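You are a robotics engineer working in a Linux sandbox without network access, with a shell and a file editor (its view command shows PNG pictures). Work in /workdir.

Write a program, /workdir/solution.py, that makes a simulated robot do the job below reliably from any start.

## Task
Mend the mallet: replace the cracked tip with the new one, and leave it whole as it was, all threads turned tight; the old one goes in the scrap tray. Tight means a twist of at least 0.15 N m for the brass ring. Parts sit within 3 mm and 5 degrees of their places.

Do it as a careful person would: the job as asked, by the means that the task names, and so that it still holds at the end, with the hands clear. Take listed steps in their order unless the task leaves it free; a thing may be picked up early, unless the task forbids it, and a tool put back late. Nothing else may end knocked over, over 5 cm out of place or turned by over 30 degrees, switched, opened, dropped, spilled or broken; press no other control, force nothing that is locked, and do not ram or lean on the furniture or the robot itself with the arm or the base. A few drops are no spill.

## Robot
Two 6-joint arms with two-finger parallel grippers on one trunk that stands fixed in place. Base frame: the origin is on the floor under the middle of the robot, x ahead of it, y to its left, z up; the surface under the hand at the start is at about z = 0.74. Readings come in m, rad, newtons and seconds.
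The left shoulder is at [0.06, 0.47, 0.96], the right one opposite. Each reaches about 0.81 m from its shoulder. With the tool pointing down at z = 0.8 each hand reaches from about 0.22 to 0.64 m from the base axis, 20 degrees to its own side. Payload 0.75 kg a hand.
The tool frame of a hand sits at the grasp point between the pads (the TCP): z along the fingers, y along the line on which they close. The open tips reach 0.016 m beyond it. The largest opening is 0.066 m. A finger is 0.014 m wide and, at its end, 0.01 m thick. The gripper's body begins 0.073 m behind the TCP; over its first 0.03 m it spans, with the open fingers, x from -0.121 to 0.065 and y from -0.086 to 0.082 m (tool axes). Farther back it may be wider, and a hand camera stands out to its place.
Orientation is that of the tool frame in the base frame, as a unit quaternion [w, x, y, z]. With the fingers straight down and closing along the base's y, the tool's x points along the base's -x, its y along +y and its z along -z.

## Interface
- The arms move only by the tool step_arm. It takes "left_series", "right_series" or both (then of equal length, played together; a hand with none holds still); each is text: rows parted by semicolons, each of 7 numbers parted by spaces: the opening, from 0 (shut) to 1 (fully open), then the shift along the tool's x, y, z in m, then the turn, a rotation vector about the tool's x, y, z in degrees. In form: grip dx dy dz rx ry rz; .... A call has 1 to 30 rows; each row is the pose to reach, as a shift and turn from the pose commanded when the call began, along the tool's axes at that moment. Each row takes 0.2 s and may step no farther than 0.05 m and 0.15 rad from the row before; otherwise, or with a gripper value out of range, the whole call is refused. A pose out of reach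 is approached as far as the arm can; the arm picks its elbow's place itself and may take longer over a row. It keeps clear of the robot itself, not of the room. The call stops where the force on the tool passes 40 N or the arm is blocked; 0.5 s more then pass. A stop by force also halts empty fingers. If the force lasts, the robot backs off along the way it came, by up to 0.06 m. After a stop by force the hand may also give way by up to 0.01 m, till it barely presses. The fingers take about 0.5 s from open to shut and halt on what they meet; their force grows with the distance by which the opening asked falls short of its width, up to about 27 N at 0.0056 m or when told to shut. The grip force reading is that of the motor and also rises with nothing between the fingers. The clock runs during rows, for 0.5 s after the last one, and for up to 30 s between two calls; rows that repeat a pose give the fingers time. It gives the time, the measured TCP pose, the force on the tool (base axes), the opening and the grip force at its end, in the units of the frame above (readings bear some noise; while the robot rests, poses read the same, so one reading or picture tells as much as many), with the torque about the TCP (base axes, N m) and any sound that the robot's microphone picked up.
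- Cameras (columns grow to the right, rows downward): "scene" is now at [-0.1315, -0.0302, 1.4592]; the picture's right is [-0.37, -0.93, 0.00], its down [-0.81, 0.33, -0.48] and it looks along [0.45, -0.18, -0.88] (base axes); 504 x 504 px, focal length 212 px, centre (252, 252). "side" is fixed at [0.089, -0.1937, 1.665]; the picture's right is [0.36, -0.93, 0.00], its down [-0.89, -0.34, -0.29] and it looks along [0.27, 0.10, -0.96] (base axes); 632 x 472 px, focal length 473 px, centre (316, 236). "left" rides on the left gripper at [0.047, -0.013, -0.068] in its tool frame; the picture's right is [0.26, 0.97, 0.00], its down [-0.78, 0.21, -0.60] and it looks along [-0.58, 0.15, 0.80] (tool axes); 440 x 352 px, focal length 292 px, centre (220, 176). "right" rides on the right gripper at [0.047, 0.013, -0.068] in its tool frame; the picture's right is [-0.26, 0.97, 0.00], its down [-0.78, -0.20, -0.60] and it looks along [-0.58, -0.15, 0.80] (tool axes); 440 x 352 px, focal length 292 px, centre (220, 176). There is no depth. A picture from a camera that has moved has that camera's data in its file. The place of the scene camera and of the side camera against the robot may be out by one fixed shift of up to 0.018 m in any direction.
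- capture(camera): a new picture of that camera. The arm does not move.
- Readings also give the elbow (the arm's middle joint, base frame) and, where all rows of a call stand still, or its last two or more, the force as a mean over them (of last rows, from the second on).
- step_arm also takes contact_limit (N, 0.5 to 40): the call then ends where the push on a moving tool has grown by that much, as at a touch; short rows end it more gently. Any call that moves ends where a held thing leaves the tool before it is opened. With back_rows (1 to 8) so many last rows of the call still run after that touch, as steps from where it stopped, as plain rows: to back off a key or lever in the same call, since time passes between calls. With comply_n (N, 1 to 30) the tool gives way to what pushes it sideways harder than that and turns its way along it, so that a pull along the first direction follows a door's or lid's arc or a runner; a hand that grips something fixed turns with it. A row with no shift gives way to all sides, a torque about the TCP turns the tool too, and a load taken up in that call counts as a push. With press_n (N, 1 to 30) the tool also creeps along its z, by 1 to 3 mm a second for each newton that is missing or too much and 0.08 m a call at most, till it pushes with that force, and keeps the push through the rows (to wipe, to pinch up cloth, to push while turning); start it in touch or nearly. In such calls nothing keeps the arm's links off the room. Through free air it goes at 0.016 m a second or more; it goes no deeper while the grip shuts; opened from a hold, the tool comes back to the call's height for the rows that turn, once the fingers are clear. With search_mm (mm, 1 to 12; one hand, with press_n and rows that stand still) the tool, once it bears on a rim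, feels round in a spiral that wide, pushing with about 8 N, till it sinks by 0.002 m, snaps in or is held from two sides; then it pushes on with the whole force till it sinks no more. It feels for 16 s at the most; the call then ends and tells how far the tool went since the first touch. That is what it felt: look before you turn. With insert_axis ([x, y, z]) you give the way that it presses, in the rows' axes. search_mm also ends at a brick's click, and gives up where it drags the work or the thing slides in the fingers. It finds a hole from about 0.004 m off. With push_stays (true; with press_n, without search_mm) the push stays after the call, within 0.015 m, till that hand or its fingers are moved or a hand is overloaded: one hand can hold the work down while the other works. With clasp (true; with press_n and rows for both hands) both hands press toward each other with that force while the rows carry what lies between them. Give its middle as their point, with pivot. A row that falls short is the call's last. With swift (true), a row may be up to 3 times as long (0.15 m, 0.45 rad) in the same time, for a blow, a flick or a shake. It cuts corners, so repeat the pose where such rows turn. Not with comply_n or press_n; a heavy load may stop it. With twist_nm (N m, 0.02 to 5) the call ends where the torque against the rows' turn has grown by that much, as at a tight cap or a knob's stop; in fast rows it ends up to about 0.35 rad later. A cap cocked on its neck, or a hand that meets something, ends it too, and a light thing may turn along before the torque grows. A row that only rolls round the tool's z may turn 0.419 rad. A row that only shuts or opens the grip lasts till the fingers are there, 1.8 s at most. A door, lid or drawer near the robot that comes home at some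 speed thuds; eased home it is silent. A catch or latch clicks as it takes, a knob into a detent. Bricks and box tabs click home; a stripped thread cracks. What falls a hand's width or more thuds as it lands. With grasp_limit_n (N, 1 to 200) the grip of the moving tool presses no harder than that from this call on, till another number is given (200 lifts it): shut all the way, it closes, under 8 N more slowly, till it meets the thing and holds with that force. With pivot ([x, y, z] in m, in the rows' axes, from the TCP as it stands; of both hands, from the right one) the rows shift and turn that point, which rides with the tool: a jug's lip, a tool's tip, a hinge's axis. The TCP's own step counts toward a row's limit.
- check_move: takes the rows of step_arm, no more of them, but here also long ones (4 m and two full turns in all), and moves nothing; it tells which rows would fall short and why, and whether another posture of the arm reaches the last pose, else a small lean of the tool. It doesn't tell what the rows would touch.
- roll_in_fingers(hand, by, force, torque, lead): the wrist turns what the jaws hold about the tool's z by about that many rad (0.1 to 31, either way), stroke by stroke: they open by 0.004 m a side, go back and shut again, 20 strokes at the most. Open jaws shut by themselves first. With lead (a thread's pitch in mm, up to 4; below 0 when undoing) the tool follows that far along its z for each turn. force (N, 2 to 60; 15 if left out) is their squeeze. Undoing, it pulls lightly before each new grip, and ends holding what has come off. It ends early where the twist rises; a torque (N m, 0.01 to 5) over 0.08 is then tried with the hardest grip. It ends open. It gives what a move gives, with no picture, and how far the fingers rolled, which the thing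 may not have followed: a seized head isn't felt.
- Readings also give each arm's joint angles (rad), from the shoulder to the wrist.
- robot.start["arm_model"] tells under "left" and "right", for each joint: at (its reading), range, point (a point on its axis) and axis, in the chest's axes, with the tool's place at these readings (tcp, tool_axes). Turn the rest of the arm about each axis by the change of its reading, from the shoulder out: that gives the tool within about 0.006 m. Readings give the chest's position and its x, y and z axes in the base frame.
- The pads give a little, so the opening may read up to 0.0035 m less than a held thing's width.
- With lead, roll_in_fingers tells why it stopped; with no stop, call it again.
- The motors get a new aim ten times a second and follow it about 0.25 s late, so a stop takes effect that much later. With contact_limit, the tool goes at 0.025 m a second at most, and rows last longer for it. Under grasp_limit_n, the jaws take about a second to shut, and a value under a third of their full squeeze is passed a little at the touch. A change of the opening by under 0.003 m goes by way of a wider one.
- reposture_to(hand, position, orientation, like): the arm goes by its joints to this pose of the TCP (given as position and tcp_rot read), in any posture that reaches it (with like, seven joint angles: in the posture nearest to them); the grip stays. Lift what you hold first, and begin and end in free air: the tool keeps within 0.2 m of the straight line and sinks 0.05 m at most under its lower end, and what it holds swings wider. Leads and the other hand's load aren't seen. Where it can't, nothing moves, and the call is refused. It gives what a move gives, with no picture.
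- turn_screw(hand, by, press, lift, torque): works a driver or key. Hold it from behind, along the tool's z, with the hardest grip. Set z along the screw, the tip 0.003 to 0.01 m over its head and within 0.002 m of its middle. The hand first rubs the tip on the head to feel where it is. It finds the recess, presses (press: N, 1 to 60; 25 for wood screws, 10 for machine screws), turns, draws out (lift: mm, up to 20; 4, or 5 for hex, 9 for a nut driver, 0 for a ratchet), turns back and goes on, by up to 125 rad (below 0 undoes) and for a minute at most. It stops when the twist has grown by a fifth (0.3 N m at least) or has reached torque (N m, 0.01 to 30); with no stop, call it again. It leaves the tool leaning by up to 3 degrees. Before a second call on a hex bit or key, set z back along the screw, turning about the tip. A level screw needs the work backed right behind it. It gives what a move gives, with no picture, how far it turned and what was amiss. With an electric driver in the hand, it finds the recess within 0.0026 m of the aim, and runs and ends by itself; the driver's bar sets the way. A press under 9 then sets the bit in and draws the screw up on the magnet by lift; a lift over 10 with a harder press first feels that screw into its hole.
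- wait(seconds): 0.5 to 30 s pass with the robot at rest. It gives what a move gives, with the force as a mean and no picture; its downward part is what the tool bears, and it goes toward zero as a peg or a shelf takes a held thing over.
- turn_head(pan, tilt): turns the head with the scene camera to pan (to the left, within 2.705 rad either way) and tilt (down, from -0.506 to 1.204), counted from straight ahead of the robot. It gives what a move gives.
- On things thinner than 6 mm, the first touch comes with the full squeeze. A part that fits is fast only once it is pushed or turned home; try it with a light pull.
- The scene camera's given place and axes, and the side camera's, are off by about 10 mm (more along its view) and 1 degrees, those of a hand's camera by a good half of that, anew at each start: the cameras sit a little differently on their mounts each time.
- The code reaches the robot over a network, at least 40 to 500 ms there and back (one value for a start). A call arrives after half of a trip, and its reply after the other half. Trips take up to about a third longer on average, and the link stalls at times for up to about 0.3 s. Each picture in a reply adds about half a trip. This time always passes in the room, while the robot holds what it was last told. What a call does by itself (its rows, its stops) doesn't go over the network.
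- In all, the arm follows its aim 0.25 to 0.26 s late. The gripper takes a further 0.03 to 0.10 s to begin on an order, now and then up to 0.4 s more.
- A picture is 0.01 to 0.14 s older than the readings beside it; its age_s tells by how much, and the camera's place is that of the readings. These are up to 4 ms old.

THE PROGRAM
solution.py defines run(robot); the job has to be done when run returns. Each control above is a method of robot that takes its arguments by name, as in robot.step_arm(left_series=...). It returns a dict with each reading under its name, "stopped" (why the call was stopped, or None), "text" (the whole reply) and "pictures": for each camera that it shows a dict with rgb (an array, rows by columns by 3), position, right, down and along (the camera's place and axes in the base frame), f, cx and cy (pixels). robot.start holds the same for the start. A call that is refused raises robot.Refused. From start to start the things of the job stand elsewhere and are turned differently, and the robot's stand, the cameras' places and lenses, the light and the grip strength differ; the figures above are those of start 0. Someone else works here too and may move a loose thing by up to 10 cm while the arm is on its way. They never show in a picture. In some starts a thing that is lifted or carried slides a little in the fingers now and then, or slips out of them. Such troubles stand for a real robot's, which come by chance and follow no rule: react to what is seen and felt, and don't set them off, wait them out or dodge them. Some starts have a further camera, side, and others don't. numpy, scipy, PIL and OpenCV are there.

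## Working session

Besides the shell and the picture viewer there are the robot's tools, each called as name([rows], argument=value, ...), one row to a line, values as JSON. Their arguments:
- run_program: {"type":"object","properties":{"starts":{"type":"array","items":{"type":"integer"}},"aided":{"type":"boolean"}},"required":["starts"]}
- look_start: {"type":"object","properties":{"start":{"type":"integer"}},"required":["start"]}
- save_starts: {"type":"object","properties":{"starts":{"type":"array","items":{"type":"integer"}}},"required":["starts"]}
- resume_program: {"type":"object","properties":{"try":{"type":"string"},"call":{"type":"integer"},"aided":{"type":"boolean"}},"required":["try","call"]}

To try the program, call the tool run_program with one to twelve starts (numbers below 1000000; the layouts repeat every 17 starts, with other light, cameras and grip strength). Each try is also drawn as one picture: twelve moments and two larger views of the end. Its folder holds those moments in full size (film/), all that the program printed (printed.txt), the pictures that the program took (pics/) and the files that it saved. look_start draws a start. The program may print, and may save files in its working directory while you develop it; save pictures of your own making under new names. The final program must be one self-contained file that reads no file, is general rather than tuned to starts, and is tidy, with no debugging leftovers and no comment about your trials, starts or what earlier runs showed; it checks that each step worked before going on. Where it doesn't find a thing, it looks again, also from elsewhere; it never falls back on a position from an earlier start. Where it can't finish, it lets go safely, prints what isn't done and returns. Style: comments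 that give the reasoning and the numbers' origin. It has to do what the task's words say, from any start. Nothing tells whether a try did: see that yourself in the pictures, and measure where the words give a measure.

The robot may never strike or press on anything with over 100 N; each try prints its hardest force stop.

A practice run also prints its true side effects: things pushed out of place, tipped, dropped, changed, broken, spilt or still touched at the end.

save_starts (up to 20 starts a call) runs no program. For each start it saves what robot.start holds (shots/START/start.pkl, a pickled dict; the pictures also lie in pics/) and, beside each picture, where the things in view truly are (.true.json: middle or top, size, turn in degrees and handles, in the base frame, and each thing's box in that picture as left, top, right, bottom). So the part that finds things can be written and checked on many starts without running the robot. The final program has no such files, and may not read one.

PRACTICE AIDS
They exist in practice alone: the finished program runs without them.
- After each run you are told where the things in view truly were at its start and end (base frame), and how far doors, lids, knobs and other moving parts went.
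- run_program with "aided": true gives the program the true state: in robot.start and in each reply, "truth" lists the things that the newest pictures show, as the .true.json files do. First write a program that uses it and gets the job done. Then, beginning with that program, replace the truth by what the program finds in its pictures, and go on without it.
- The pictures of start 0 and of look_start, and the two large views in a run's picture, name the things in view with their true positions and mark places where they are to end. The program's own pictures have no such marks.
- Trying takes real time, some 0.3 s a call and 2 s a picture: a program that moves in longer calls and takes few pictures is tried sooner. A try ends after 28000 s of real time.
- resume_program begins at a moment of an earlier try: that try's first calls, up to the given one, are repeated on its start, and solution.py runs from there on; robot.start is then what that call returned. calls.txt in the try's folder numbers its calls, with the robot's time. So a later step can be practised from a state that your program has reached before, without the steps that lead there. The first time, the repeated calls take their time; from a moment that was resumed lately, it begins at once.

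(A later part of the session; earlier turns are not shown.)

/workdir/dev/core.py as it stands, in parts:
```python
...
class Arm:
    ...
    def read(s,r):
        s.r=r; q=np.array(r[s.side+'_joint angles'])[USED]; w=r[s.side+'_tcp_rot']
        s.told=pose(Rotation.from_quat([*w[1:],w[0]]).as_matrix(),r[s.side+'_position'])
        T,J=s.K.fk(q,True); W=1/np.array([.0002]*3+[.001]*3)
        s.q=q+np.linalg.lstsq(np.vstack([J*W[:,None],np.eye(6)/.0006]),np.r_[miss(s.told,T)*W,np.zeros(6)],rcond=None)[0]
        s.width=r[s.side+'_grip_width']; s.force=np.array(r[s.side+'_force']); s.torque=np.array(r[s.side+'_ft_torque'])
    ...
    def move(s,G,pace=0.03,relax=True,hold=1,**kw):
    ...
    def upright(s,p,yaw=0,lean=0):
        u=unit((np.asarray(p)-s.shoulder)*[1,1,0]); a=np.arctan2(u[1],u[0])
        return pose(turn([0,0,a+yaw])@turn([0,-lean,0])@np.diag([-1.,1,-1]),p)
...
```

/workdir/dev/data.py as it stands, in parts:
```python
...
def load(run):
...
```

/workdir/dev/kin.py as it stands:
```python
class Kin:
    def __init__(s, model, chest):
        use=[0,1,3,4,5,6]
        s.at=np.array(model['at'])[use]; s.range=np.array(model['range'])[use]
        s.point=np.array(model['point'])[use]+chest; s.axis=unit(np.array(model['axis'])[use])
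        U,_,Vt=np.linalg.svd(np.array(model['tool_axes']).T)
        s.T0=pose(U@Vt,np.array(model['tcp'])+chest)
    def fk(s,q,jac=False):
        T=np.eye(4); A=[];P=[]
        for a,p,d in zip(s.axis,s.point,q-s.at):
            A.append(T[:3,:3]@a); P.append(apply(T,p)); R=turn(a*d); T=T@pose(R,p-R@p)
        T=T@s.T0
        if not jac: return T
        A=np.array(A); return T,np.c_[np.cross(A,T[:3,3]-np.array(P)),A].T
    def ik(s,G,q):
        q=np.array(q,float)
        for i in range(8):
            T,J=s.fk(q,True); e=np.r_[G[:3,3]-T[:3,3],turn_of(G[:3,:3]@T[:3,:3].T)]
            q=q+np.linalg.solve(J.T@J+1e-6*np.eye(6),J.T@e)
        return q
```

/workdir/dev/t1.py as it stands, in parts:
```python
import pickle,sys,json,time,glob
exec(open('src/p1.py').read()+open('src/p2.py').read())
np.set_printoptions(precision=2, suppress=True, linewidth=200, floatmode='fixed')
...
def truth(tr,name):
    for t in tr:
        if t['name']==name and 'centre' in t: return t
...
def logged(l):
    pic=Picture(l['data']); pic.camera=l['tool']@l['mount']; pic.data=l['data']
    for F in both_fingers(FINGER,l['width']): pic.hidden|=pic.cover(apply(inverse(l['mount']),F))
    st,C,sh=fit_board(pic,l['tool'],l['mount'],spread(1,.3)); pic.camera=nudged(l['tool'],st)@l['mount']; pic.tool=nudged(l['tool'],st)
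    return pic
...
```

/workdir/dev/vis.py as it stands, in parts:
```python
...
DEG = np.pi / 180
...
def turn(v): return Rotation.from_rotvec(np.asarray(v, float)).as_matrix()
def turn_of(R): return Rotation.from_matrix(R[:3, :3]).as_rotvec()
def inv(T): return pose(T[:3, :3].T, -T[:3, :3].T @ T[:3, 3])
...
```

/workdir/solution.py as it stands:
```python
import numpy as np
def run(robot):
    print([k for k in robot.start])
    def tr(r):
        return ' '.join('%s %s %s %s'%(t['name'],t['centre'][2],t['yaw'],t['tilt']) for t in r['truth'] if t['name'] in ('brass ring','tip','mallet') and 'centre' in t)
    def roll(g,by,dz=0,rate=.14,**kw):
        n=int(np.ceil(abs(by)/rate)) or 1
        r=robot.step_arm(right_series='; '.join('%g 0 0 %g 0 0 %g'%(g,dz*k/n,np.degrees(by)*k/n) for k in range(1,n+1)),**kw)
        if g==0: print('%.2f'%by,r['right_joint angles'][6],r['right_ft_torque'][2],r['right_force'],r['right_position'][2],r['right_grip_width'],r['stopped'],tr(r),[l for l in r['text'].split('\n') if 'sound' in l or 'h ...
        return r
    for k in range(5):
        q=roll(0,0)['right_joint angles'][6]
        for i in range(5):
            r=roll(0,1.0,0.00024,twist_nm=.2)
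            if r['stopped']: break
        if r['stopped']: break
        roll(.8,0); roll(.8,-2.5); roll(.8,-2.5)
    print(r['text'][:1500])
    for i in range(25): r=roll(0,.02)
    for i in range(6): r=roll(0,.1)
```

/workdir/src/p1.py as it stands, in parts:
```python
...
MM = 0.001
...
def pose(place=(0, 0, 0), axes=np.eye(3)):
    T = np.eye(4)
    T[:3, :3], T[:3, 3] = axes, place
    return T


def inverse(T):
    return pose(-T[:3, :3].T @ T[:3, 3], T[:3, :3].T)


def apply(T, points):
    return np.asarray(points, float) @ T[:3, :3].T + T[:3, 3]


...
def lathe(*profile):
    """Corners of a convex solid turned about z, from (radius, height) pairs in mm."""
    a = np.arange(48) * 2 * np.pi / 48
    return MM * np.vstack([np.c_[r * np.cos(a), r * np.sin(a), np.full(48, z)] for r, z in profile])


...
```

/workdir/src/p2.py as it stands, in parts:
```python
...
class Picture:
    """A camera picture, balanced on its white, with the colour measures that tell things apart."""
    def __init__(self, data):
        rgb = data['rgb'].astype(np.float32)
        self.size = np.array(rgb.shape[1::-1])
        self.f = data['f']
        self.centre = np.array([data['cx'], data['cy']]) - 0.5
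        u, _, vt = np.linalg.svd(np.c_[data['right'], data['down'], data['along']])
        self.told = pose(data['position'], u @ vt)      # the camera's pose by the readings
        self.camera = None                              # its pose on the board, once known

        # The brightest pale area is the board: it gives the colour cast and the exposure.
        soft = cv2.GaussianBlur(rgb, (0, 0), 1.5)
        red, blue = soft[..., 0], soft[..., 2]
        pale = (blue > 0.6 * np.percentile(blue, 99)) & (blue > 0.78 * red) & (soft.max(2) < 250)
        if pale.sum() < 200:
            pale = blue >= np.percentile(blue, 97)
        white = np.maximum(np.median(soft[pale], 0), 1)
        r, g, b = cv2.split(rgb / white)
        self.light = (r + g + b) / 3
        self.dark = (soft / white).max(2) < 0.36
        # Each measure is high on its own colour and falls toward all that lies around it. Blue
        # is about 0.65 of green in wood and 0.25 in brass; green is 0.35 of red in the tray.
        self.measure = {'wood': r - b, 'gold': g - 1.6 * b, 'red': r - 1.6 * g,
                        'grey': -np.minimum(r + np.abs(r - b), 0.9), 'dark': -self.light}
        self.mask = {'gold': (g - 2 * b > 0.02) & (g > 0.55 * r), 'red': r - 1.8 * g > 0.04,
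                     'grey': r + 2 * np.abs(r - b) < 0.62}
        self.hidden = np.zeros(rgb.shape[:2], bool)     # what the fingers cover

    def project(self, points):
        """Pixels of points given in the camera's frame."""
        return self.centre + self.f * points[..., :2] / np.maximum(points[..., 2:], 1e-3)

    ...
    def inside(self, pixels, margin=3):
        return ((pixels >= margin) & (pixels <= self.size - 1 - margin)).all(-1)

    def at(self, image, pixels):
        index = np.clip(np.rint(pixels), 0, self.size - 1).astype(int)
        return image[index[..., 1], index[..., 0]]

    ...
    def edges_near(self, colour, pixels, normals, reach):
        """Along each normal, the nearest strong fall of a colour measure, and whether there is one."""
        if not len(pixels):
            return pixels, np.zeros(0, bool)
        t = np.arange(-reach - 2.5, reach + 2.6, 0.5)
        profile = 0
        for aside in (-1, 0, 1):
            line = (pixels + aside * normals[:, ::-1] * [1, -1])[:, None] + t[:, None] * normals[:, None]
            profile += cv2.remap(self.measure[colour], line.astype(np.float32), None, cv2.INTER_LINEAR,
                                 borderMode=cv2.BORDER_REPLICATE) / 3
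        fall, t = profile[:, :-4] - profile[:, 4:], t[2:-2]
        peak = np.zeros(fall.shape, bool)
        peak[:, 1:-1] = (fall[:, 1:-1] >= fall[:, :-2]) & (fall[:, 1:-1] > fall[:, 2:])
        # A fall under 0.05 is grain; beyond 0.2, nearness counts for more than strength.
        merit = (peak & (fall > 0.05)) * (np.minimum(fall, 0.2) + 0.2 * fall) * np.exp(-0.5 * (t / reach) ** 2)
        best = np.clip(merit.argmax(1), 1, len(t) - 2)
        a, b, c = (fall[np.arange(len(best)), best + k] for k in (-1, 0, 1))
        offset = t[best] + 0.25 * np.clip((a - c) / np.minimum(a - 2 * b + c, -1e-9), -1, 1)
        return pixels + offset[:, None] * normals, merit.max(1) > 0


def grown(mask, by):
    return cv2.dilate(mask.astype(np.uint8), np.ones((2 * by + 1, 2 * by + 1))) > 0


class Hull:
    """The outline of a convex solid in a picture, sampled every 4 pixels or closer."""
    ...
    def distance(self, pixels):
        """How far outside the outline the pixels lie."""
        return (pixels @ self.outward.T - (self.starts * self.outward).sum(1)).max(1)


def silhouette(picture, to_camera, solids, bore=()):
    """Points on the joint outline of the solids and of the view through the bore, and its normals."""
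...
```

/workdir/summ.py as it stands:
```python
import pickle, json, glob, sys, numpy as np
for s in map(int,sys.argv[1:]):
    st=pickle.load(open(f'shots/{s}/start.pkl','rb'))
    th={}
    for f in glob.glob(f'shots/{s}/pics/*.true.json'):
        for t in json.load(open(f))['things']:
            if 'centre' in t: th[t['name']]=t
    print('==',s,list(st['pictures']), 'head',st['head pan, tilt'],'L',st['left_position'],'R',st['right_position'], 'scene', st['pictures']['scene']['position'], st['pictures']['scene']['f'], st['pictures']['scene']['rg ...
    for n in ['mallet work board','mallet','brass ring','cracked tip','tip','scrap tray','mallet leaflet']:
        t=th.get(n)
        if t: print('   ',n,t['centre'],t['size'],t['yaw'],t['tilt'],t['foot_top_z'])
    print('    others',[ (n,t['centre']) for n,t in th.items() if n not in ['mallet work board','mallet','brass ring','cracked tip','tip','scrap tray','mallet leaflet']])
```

View /workdir/tmp/m1.png

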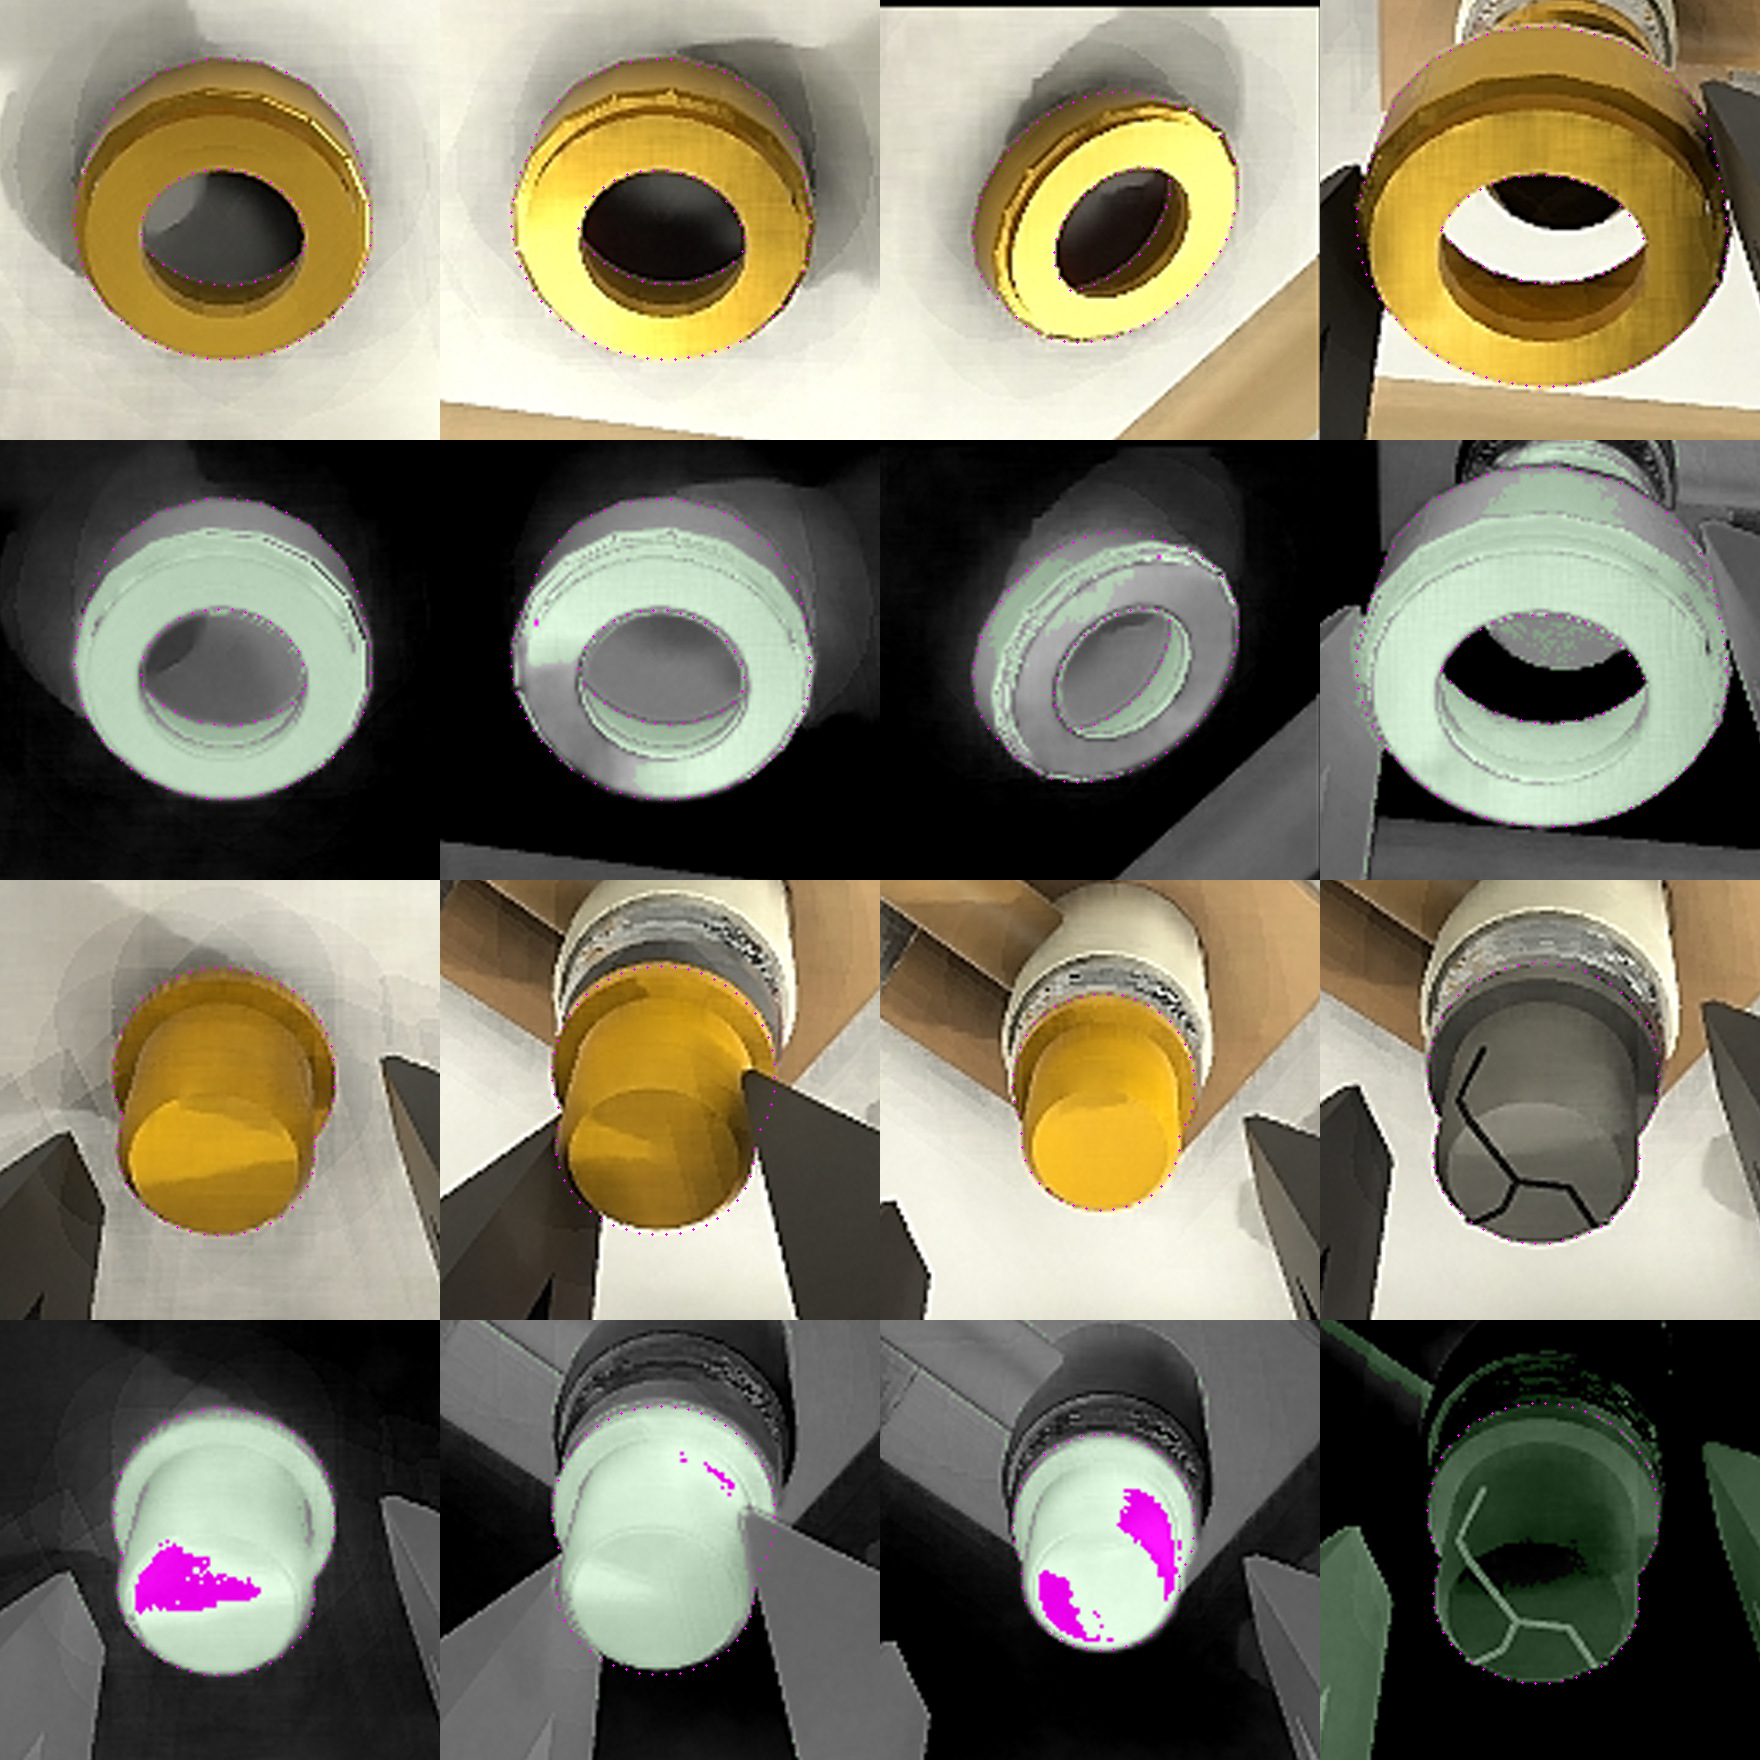

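```bash
cd /workdir; python3 - <<'E'
import re
s=open('src/p2.py').read()
s=s.replace("""        r, g, b = cv2.split(rgb / white)
""","""        r, g, b = cv2.split(rgb / white)
        self.rgb = rgb / white
""")
s=s.replace("""        fall, t = profile[:, :-4] - profile[:, 4:], t[2:-2]
""","""        fall, t = profile[:, :-4] - profile[:, 4:], t[2:-2]
        if fall.ndim == 3:
            fall = np.linalg.norm(fall, axis=2)
""")
s=s.replace("'dark': -self.light}","'dark': -self.light, 'any': self.rgb}")
open('src/p2.py','w').write(s)
E
cat > tmp/a.py <<'E'
exec(open('dev/t1.py').read())
from scipy.optimize import least_squares
L=pickle.load(open('runs/013_start0/log.pkl','rb'))
def bundle(colour,shape,p0,groups,last):
    p=np.r_[p0,np.concatenate([g[1] for g in groups])].astype(float); n0=len(p0)
    for reach in (6,3,2,1.5,1.5):
        obs=[]
        for k,(pics,_,z) in enumerate(groups):
            for pic in pics:
                G=lambda p,k=k,z=z: pose(MM*np.r_[p[n0+2*k:n0+2*k+2],z])
                T=inverse(pic.camera)@G(p); S,B=shape(p[:n0]); pts,n=silhouette(pic,T,S,B); px=pic.project(apply(T,pts))
                ok=pic.inside(px)&~pic.at(grown(pic.hidden,2),px); pts,n,px=pts[ok],n[ok],px[ok]
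                tg,f=pic.edges_near(colour if reach>2 else last,px,n,reach)
                isb=np.hypot(pts[:,0],pts[:,1])<15*MM if B else np.zeros(len(pts),bool)
                obs.append((pic,G,tg[f],isb[f]))
        def res(p):
            S,B=shape(p[:n0]); out=[]
            for pic,G,tg,isb in obs:
                T=inverse(pic.camera)@G(p)
                d=np.min([Hull(pic,T,s).distance(tg) for s in S],0)
                if B: d=np.where(isb,np.max([Hull(pic,T,s).distance(tg) for s in B],0),d)
                out.append(d)
            return np.r_[np.concatenate(out),(p[:n0]-p0)*.5]
        s=least_squares(lambda x:res(x-100),p+100,loss='cauchy',f_scale=.4,diff_step=1e-4,max_nfev=15); p=s.x-100
    print(last,p[:n0],p[n0:],'mad',np.median(abs(s.fun)),len(s.fun))
pics={i:logged(L[i]) for i in (6,7,11,13,14,15,16,27,28,29,30,31,32,12,8,9)}
for last in ('gold','any'):
    bundle('gold',lambda p:((lathe((p[0],0),(p[0],p[1]),(p[2],14)),),(lathe((p[3],0)),lathe((p[4],11)),lathe((p[4],14)))),np.array([18.3,11,16.3,13.3,10.2]),[([pics[i] for i in (6,7,11,13,31,32)],[60,-70],0)],last)
    bundle('gold',lambda p:((lathe((p[0],p[1]),(p[0],8)),lathe((p[2],8),(p[2],p[3]),(p[4],24))),()),np.array([12,5,9.5,22.5,8.3]),[([pics[i] for i in (14,15,16)],[175,-63],0)],last)
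    bundle('gold',lambda p:((lathe((p[0],p[1]),(p[0],8)),lathe((p[2],8),(p[2],p[3]),(p[4],24))),()),np.array([12,5,9.5,22.5,8.3]),[([pics[i] for i in (27,28,29,30)],[1,0],53)],last)
bundle('grey',lambda p:((lathe((p[0],p[1]),(p[0],8)),lathe((p[2],8),(p[2],p[3]),(p[4],24))),()),np.array([12,5,9.5,22.5,8.3]),[([pics[i] for i in (8,9)],[1,0],53)],'any')
E
python3 tmp/a.py
cat > tmp/b.py <<'E'
exec(open('dev/t1.py').read())
ims=[]
for n in (2,4,6,7,9,11,13,15,19,23,27,31):
    st=pickle.load(open(f'shots/{n}/start.pkl','rb')); tr=json.load(open(f'shots/{n}/pics/000_scene.true.json')); tr=tr if isinstance(tr,list) else list(tr.values())[0]
    ring=np.array(truth(tr,'brass ring')['centre'])
    best=min(('left','right'),key=lambda s:np.linalg.norm((lambda p:p.project(apply(inverse(p.told),ring))-p.centre)(Picture(st['pictures'][s]))))
    d=st['pictures'][best]; pic=Picture(d); r,g,b=cv2.split(pic.rgb)
    m=np.zeros_like(d['rgb']); m[(r-b>0.25*r+.03)&(g>.5*r)]=(70,70,70); m[pic.mask['grey']]=(0,0,160); m[pic.mask['red']]=(160,0,0)
    m[(g-2*b>.02)&(g>.55*r)]=(255,255,0); m[(g-2*b<=.02)&(3*g-2*r-1.25*b>.1)&(r-b>.3)]=(0,255,0)
    ims.append(np.hstack([d['rgb'],m])[:260,:,::-1])
cv2.imwrite('tmp/m1.png',np.vstack([np.hstack(ims[i:i+2]) for i in range(0,12,2)]))
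E
python3 tmp/b.py
```

```text
gold [18.20 11.83 16.30 14.04 10.73] [ 60.25 -70.17] mad 0.3388785960225107 530
gold [11.86  5.09  9.33 21.20  7.86] [175.16 -63.35] mad 0.25162068009359473 127
gold [12.02  4.38  9.46 22.37  8.28] [ 0.70 -0.12] mad 0.2614509087120176 202
any [18.36 11.67 16.30 13.27 10.04] [ 60.35 -70.12] mad 0.29248795375670866 534
any [11.89  5.24  9.51 20.81  7.92] [175.18 -63.44] mad 0.2747639172325762 127
any [11.99  4.41  9.52 22.51  8.43] [ 0.83 -0.17] mad 0.2715773273872486 202
any [12.16  2.79  9.55 22.37  8.31] [ 0.77 -0.40] mad 0.1513202313582518 116Traceback (most recent call last):
  File "/workdir/tmp/b.py", line 5, in <module>
    ring=np.array(truth(tr,'brass ring')['centre'])
                  ~~~~~^^^^^^^^^^^^^^^^^
  File "<string>", line 9, in truth
TypeError: 'float' object is not iterable
```

View /workdir/tmp/m1.png

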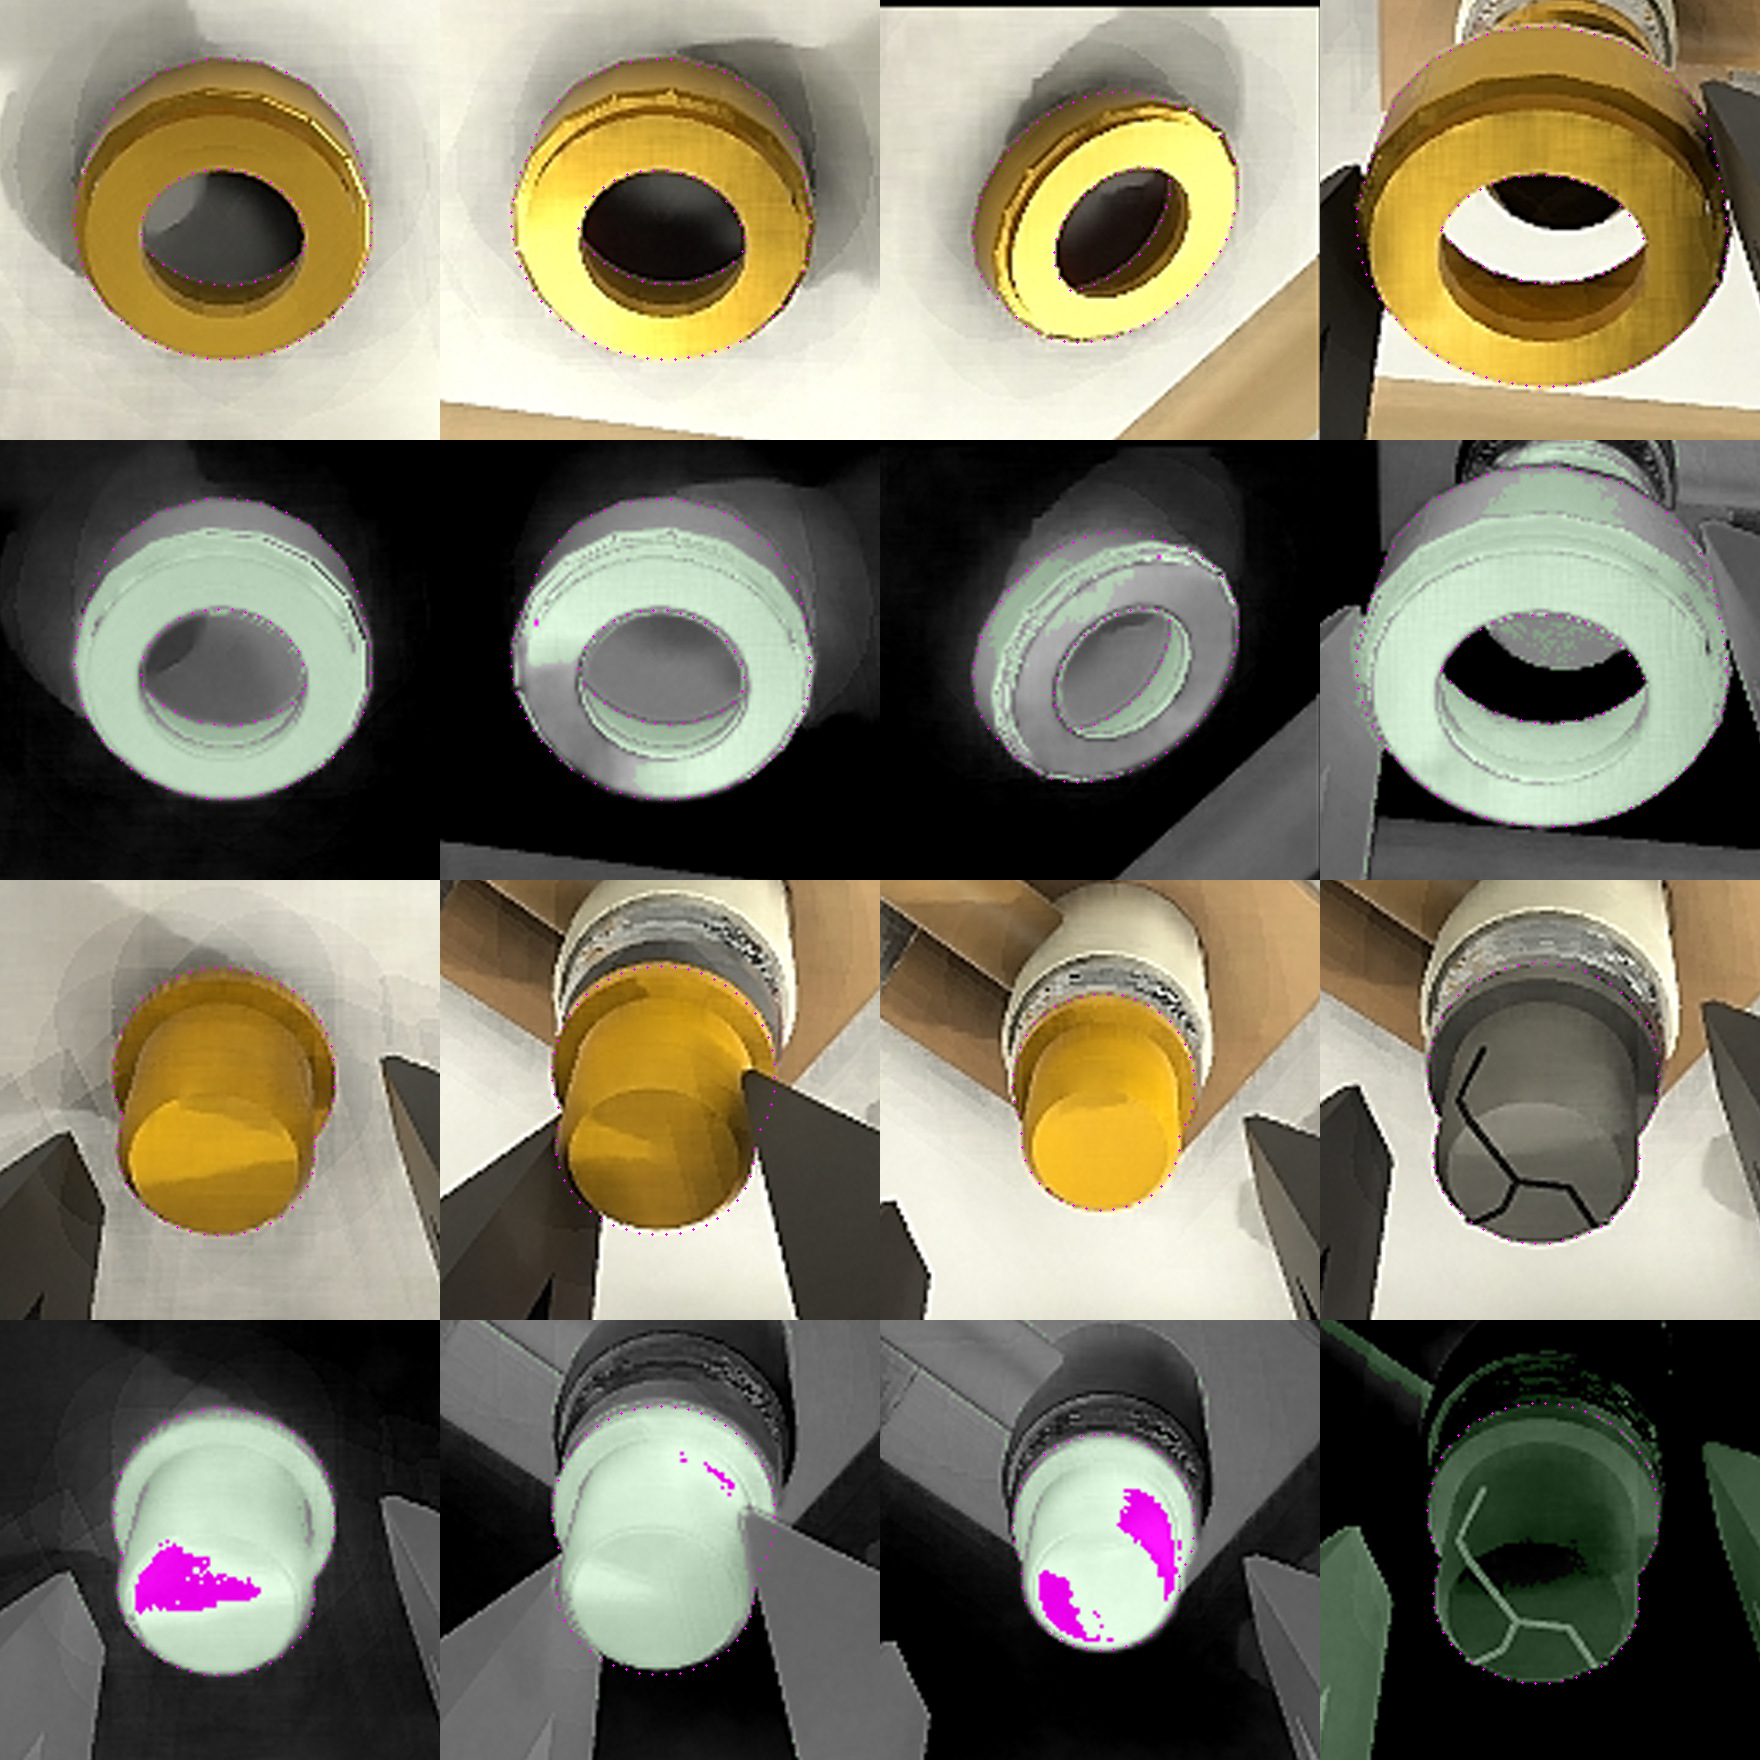

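```bash
cd /workdir; cat >> dev/t1.py <<'E'
def shot_truth(n):
    out=[]
    for f in glob.glob(f'shots/{n}/pics/*.true.json'):
        for v in json.load(open(f)).values():
            if isinstance(v,list): out+=[t for t in v if isinstance(t,dict) and 'name' in t]
    return out
E
sed -i 's/tr=json.load.*$/tr=shot_truth(n)/' tmp/b.py; sed -i 's/cv2.imwrite(.*$/cv2.imwrite("tmp\/m2.png",cv2.resize(np.vstack([np.hstack(ims[i:i+2]) for i in range(0,12,2)]),None,fx=.8,fy=.8,interpolation=cv2.INTER_AREA))/' tmp/b.py; python3 tmp/b.py
```

```text
(no output)
```

View /workdir/tmp/m2.png

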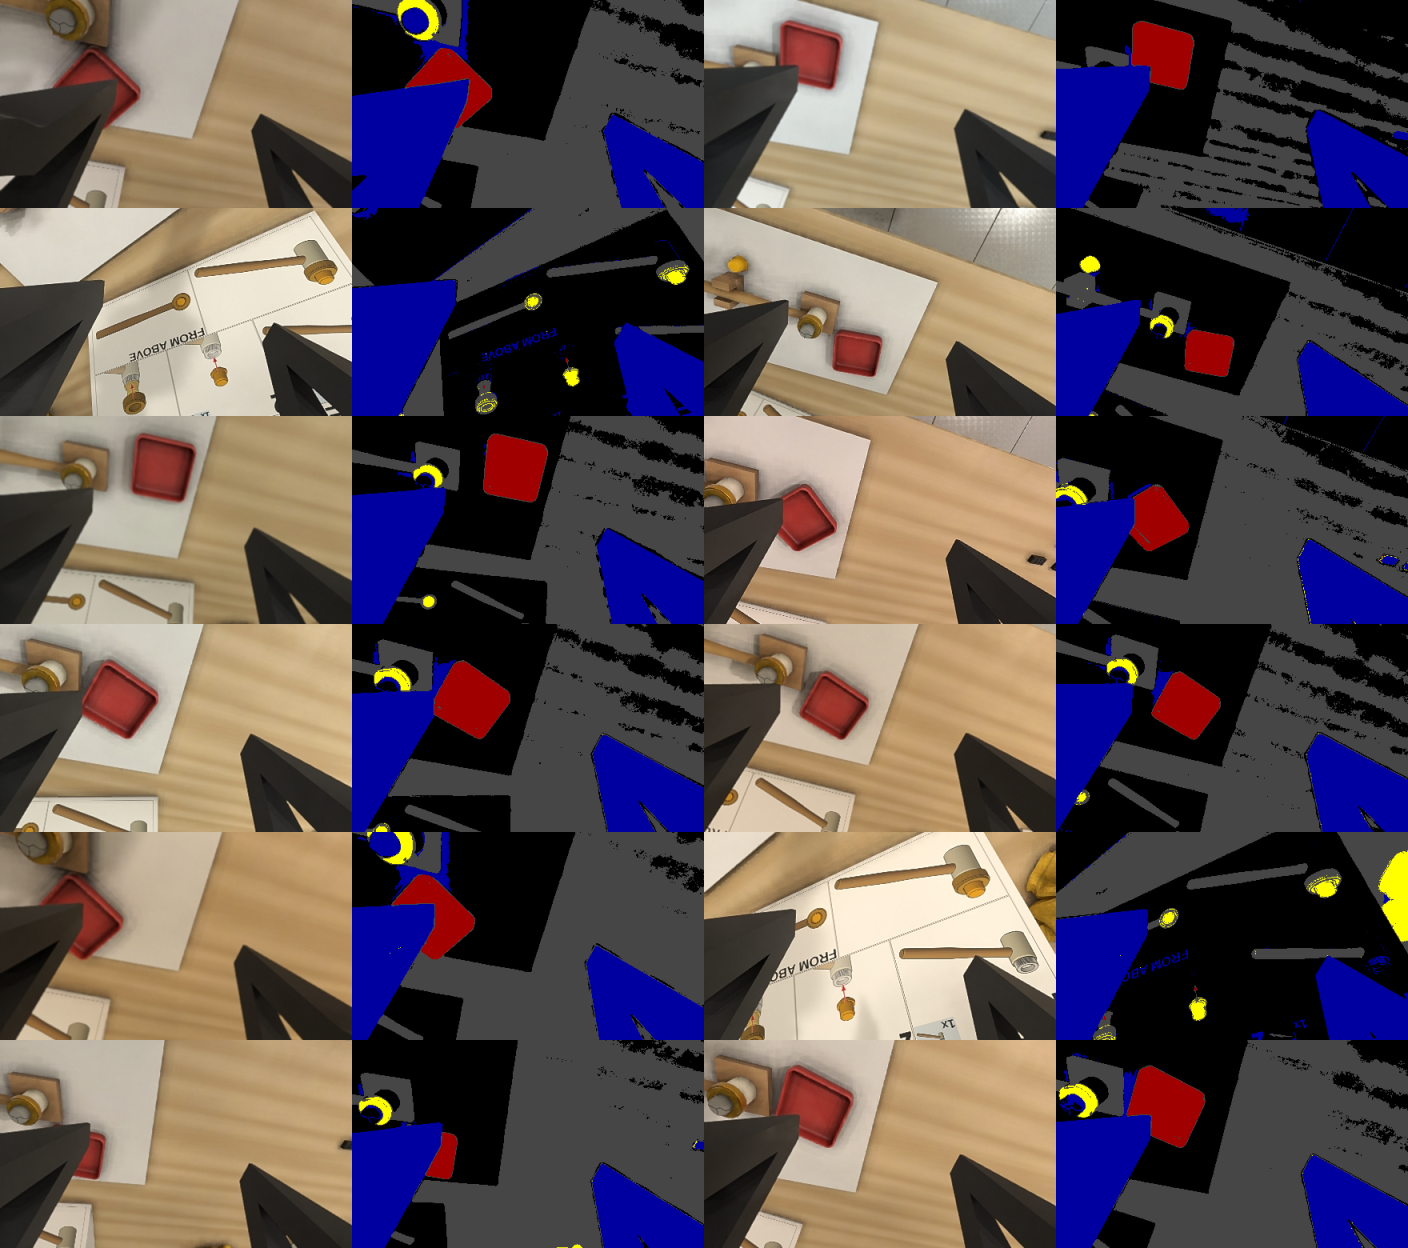

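```bash
cd /workdir; cat > dev/e9.py <<'E'
def run(robot):
    a=Arm(robot,'left',np.eye(4)); print(a.K.range.T, [k for k in robot.start if not k.startswith(('left','right'))])
    a.move(a.upright([.3,.3,1.0]))
    def chk(G):
        T=inv(a.K.fk(a.aim))@G; H=G.copy(); H[2,3]=1.0; H=inv(a.K.fk(a.aim))@H
        return robot.check_move(left_series='; '.join(' '.join('%.5f'%v for v in (.6,*X[:3,3],*turn_of(X)/DEG)) for X in (H,T)))
    r=chk(a.upright([.3,.3,.8])); print({k:v for k,v in r.items()})
    r=chk(a.upright([.12,.25,.77])); print({k:v for k,v in r.items()})
    ok=chk(a.upright([.3,.3,.8]))['text']
    for y in (.15,.25,.33,.42):
        for h in (0,1.57,2.6):
            o=[]
            for z in (.765,.79,.82,.86,.9):
                for x in np.arange(.30,.05,-.015):
                    if 'short' in chk(pose(turn([0,0,-h])@np.diag([-1.,1,-1]),[x,y,z]))['text'].replace(ok,''): break
                o.append(x)
            print(y,h,np.array(o)*1e3)
E
cat dev/vis.py dev/kin.py dev/core.py dev/e9.py > solution.py; python3 summ.py 6 | cut -c1-150
```

```text
== 6 ['scene', 'right', 'left', 'side'] head [0.6, 0.831] L [0.3512, 0.3761, 1.0912] R [0.3944, -0.4686, 1.0345] scene [-0.1232  0.0573  1.481 ] 238.5
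    mallet work board [0.318, 0.219, 0.765] [0.42, 0.26, 0.05] -45.0 0 [0.74, 0.79]
    mallet [0.337, 0.172, 0.777] [0.204, 0.03, 0.058] -45.0 0 [0.748, 0.806]
    brass ring [0.276, 0.233, 0.805] [0.037, 0.037, 0.014] -45.0 0 [0.798, 0.812]
    cracked tip [0.276, 0.233, 0.813] [0.024, 0.024, 0.024] -45.0 0 [0.801, 0.825]
    tip [0.32, 0.079, 0.76] [0.024, 0.024, 0.024] 15.0 0 [0.748, 0.772]
    scrap tray [0.226, 0.315, 0.759] [0.085, 0.085, 0.022] -128.0 0 [0.748, 0.77]
    mallet leaflet [0.506, 0.465, 0.873] [0.42, 0.193, 0.265] -53.0 0 [0.74, 1.005]
    others []
```

run_program(starts=[6], aided=true)

```text
start 6: the program ran to its end; ended at 253 s after 608 calls; force stops 0; side effects: none; picture: runs/015_start6/film.png
truly, at the start (base frame, m): tip middle [0.32, 0.079, 0.76], turned 15.0 degrees; brass ring middle [0.276, 0.233, 0.805], turned -45.0 degrees; cracked tip middle [0.276, 0.233, 0.813], turned -45.0 degrees; scrap tray top [0.226, 0.315, 0.752], turned -128.0 degrees; mallet leaflet middle [0.506, 0.465, 0.873], turned -53.0 degrees; scrap tray middle [0.226, 0.315, 0.759], turned -128.0 degrees; mallet middle [0.337, 0.172, 0.777], turned -45.0 degrees; mallet work board middle [0.318, 0.219, 0.765], turned -45.0 degrees
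truly, at the end (base frame, m): tip middle [0.32, 0.079, 0.76], turned 15.0 degrees; brass ring middle [0.276, 0.233, 0.805], turned -45.0 degrees; cracked tip middle [0.276, 0.233, 0.813], turned -45.0 degrees; scrap tray top [0.226, 0.315, 0.752], turned -128.0 degrees; mallet middle [0.337, 0.172, 0.777], turned -45.0 degrees; scrap tray middle [0.226, 0.315, 0.759], turned -128.0 degrees; mallet work board middle [0.318, 0.219, 0.765], turned -45.0 degrees; mallet leaflet middle [0.506, 0.465, 0.873], turned -53.0 degrees
lt': 0, 'foot_top_z': [0.748, 0.806]}, {'name': 'scrap tray', 'centre': [0.226, 0.315, 0.759], 'size': [0.085, 0.085, 0.022], 'yaw': -128.0, 'tilt': 0, 'foot_top_z': [0.748, 0.77]}, {'name': 'mallet work board', 'centre': [0.318, 0.219, 0.765], 'size': [0.42, 0.26, 0.05], 'yaw': -45.0, 'tilt': 0, 'foot_top_z': [0.74, 0.79]}, {'name': 'mallet leaflet', 'centre': [0.506, 0.465, 0.873], 'size': [0.42, 0.193, 0.265], 'yaw': -53.0, 'tilt': 0, 'foot_top_z': [0.74, 1.005]}], 'pictures': {}}
{'stopped': None, 'text': "left hand would fall short: row 2 (row 2: the arm would meet the robot's body; short by 0.083 m and 0.0 rad; no clear posture reaches the last pose from here)", 'left hand would fall short': "row 2 (row 2: the arm would meet the robot's body; short by 0.083 m and 0.0 rad; no clear posture reaches the last pose from here)", 'truth': [{'name': 'tip', 'centre': [0.32, 0.079, 0.76], 'size': [0.024, 0.024, 0.024], 'yaw': 15.0, 'tilt': 0, 'foot_top_z': [0.748, 0.772]}, {'name': 'brass ring', 'centre': [0.276, 0.233, 0.805], 'size': [0.037, 0.037, 0.014], 'yaw': -45.0, 'tilt': 0, 'foot_top_z': [0.798, 0.812]}, {'name': 'cracked tip', 'centre': [0.276, 0.233, 0.813], 'size': [0.024, 0.024, 0.024], 'yaw': -45.0, 'tilt': 0, 'foot_top_z': [0.801, 0.825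]}, {'name': 'scrap tray', 'top': [0.226, 0.315, 0.752], 'size': [0.079, 0.079], 'yaw': -128.0}, {'name': 'mallet', 'centre': [0.337, 0.172, 0.777], 'size': [0.204, 0.03, 0.058], 'yaw': -45.0, 'tilt': 0, 'foot_top_z': [0.748, 0.806]}, {'name': 'scrap tray', 'centre': [0.226, 0.315, 0.759], 'size': [0.085, 0.085, 0.022], 'yaw': -128.0, 'tilt': 0, 'foot_top_z': [0.748, 0.77]}, {'name': 'mallet work board', 'centre': [0.318, 0.219, 0.765], 'size': [0.42, 0.26, 0.05], 'yaw': -45.0, 'tilt': 0, 'foot_top_z': [0.74, 0.79]}, {'name': 'mallet leaflet', 'centre': [0.506, 0.465, 0.873], 'size': [0.42, 0.193, 0.265], 'yaw': -53.0, 'tilt': 0, 'foot_top_z': [0.74, 1.005]}], 'pictures': {}}
0.15 0 [195.00 180.00 180.00  60.00  60.00]
0.15 1.57 [225.00 225.00 210.00  60.00  60.00]
0.15 2.6 [225.00 210.00 195.00  60.00  60.00]
0.25 0 [195.00 180.00 180.00  60.00  60.00]
0.25 1.57 [225.00 225.00 210.00  60.00  60.00]
0.25 2.6 [225.00 210.00 195.00  60.00  60.00]
0.33 0 [195.00 180.00 180.00 135.00  75.00]
0.33 1.57 [225.00 225.00 210.00  60.00  60.00]
0.33 2.6 [225.00 210.00 195.00 135.00  75.00]
0.42 0 [210.00 210.00 195.00 165.00 150.00]
0.42 1.57 [240.00 225.00 225.00 210.00 195.00]
0.42 2.6 [225.00 210.00 210.00 195.00 180.00]
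```

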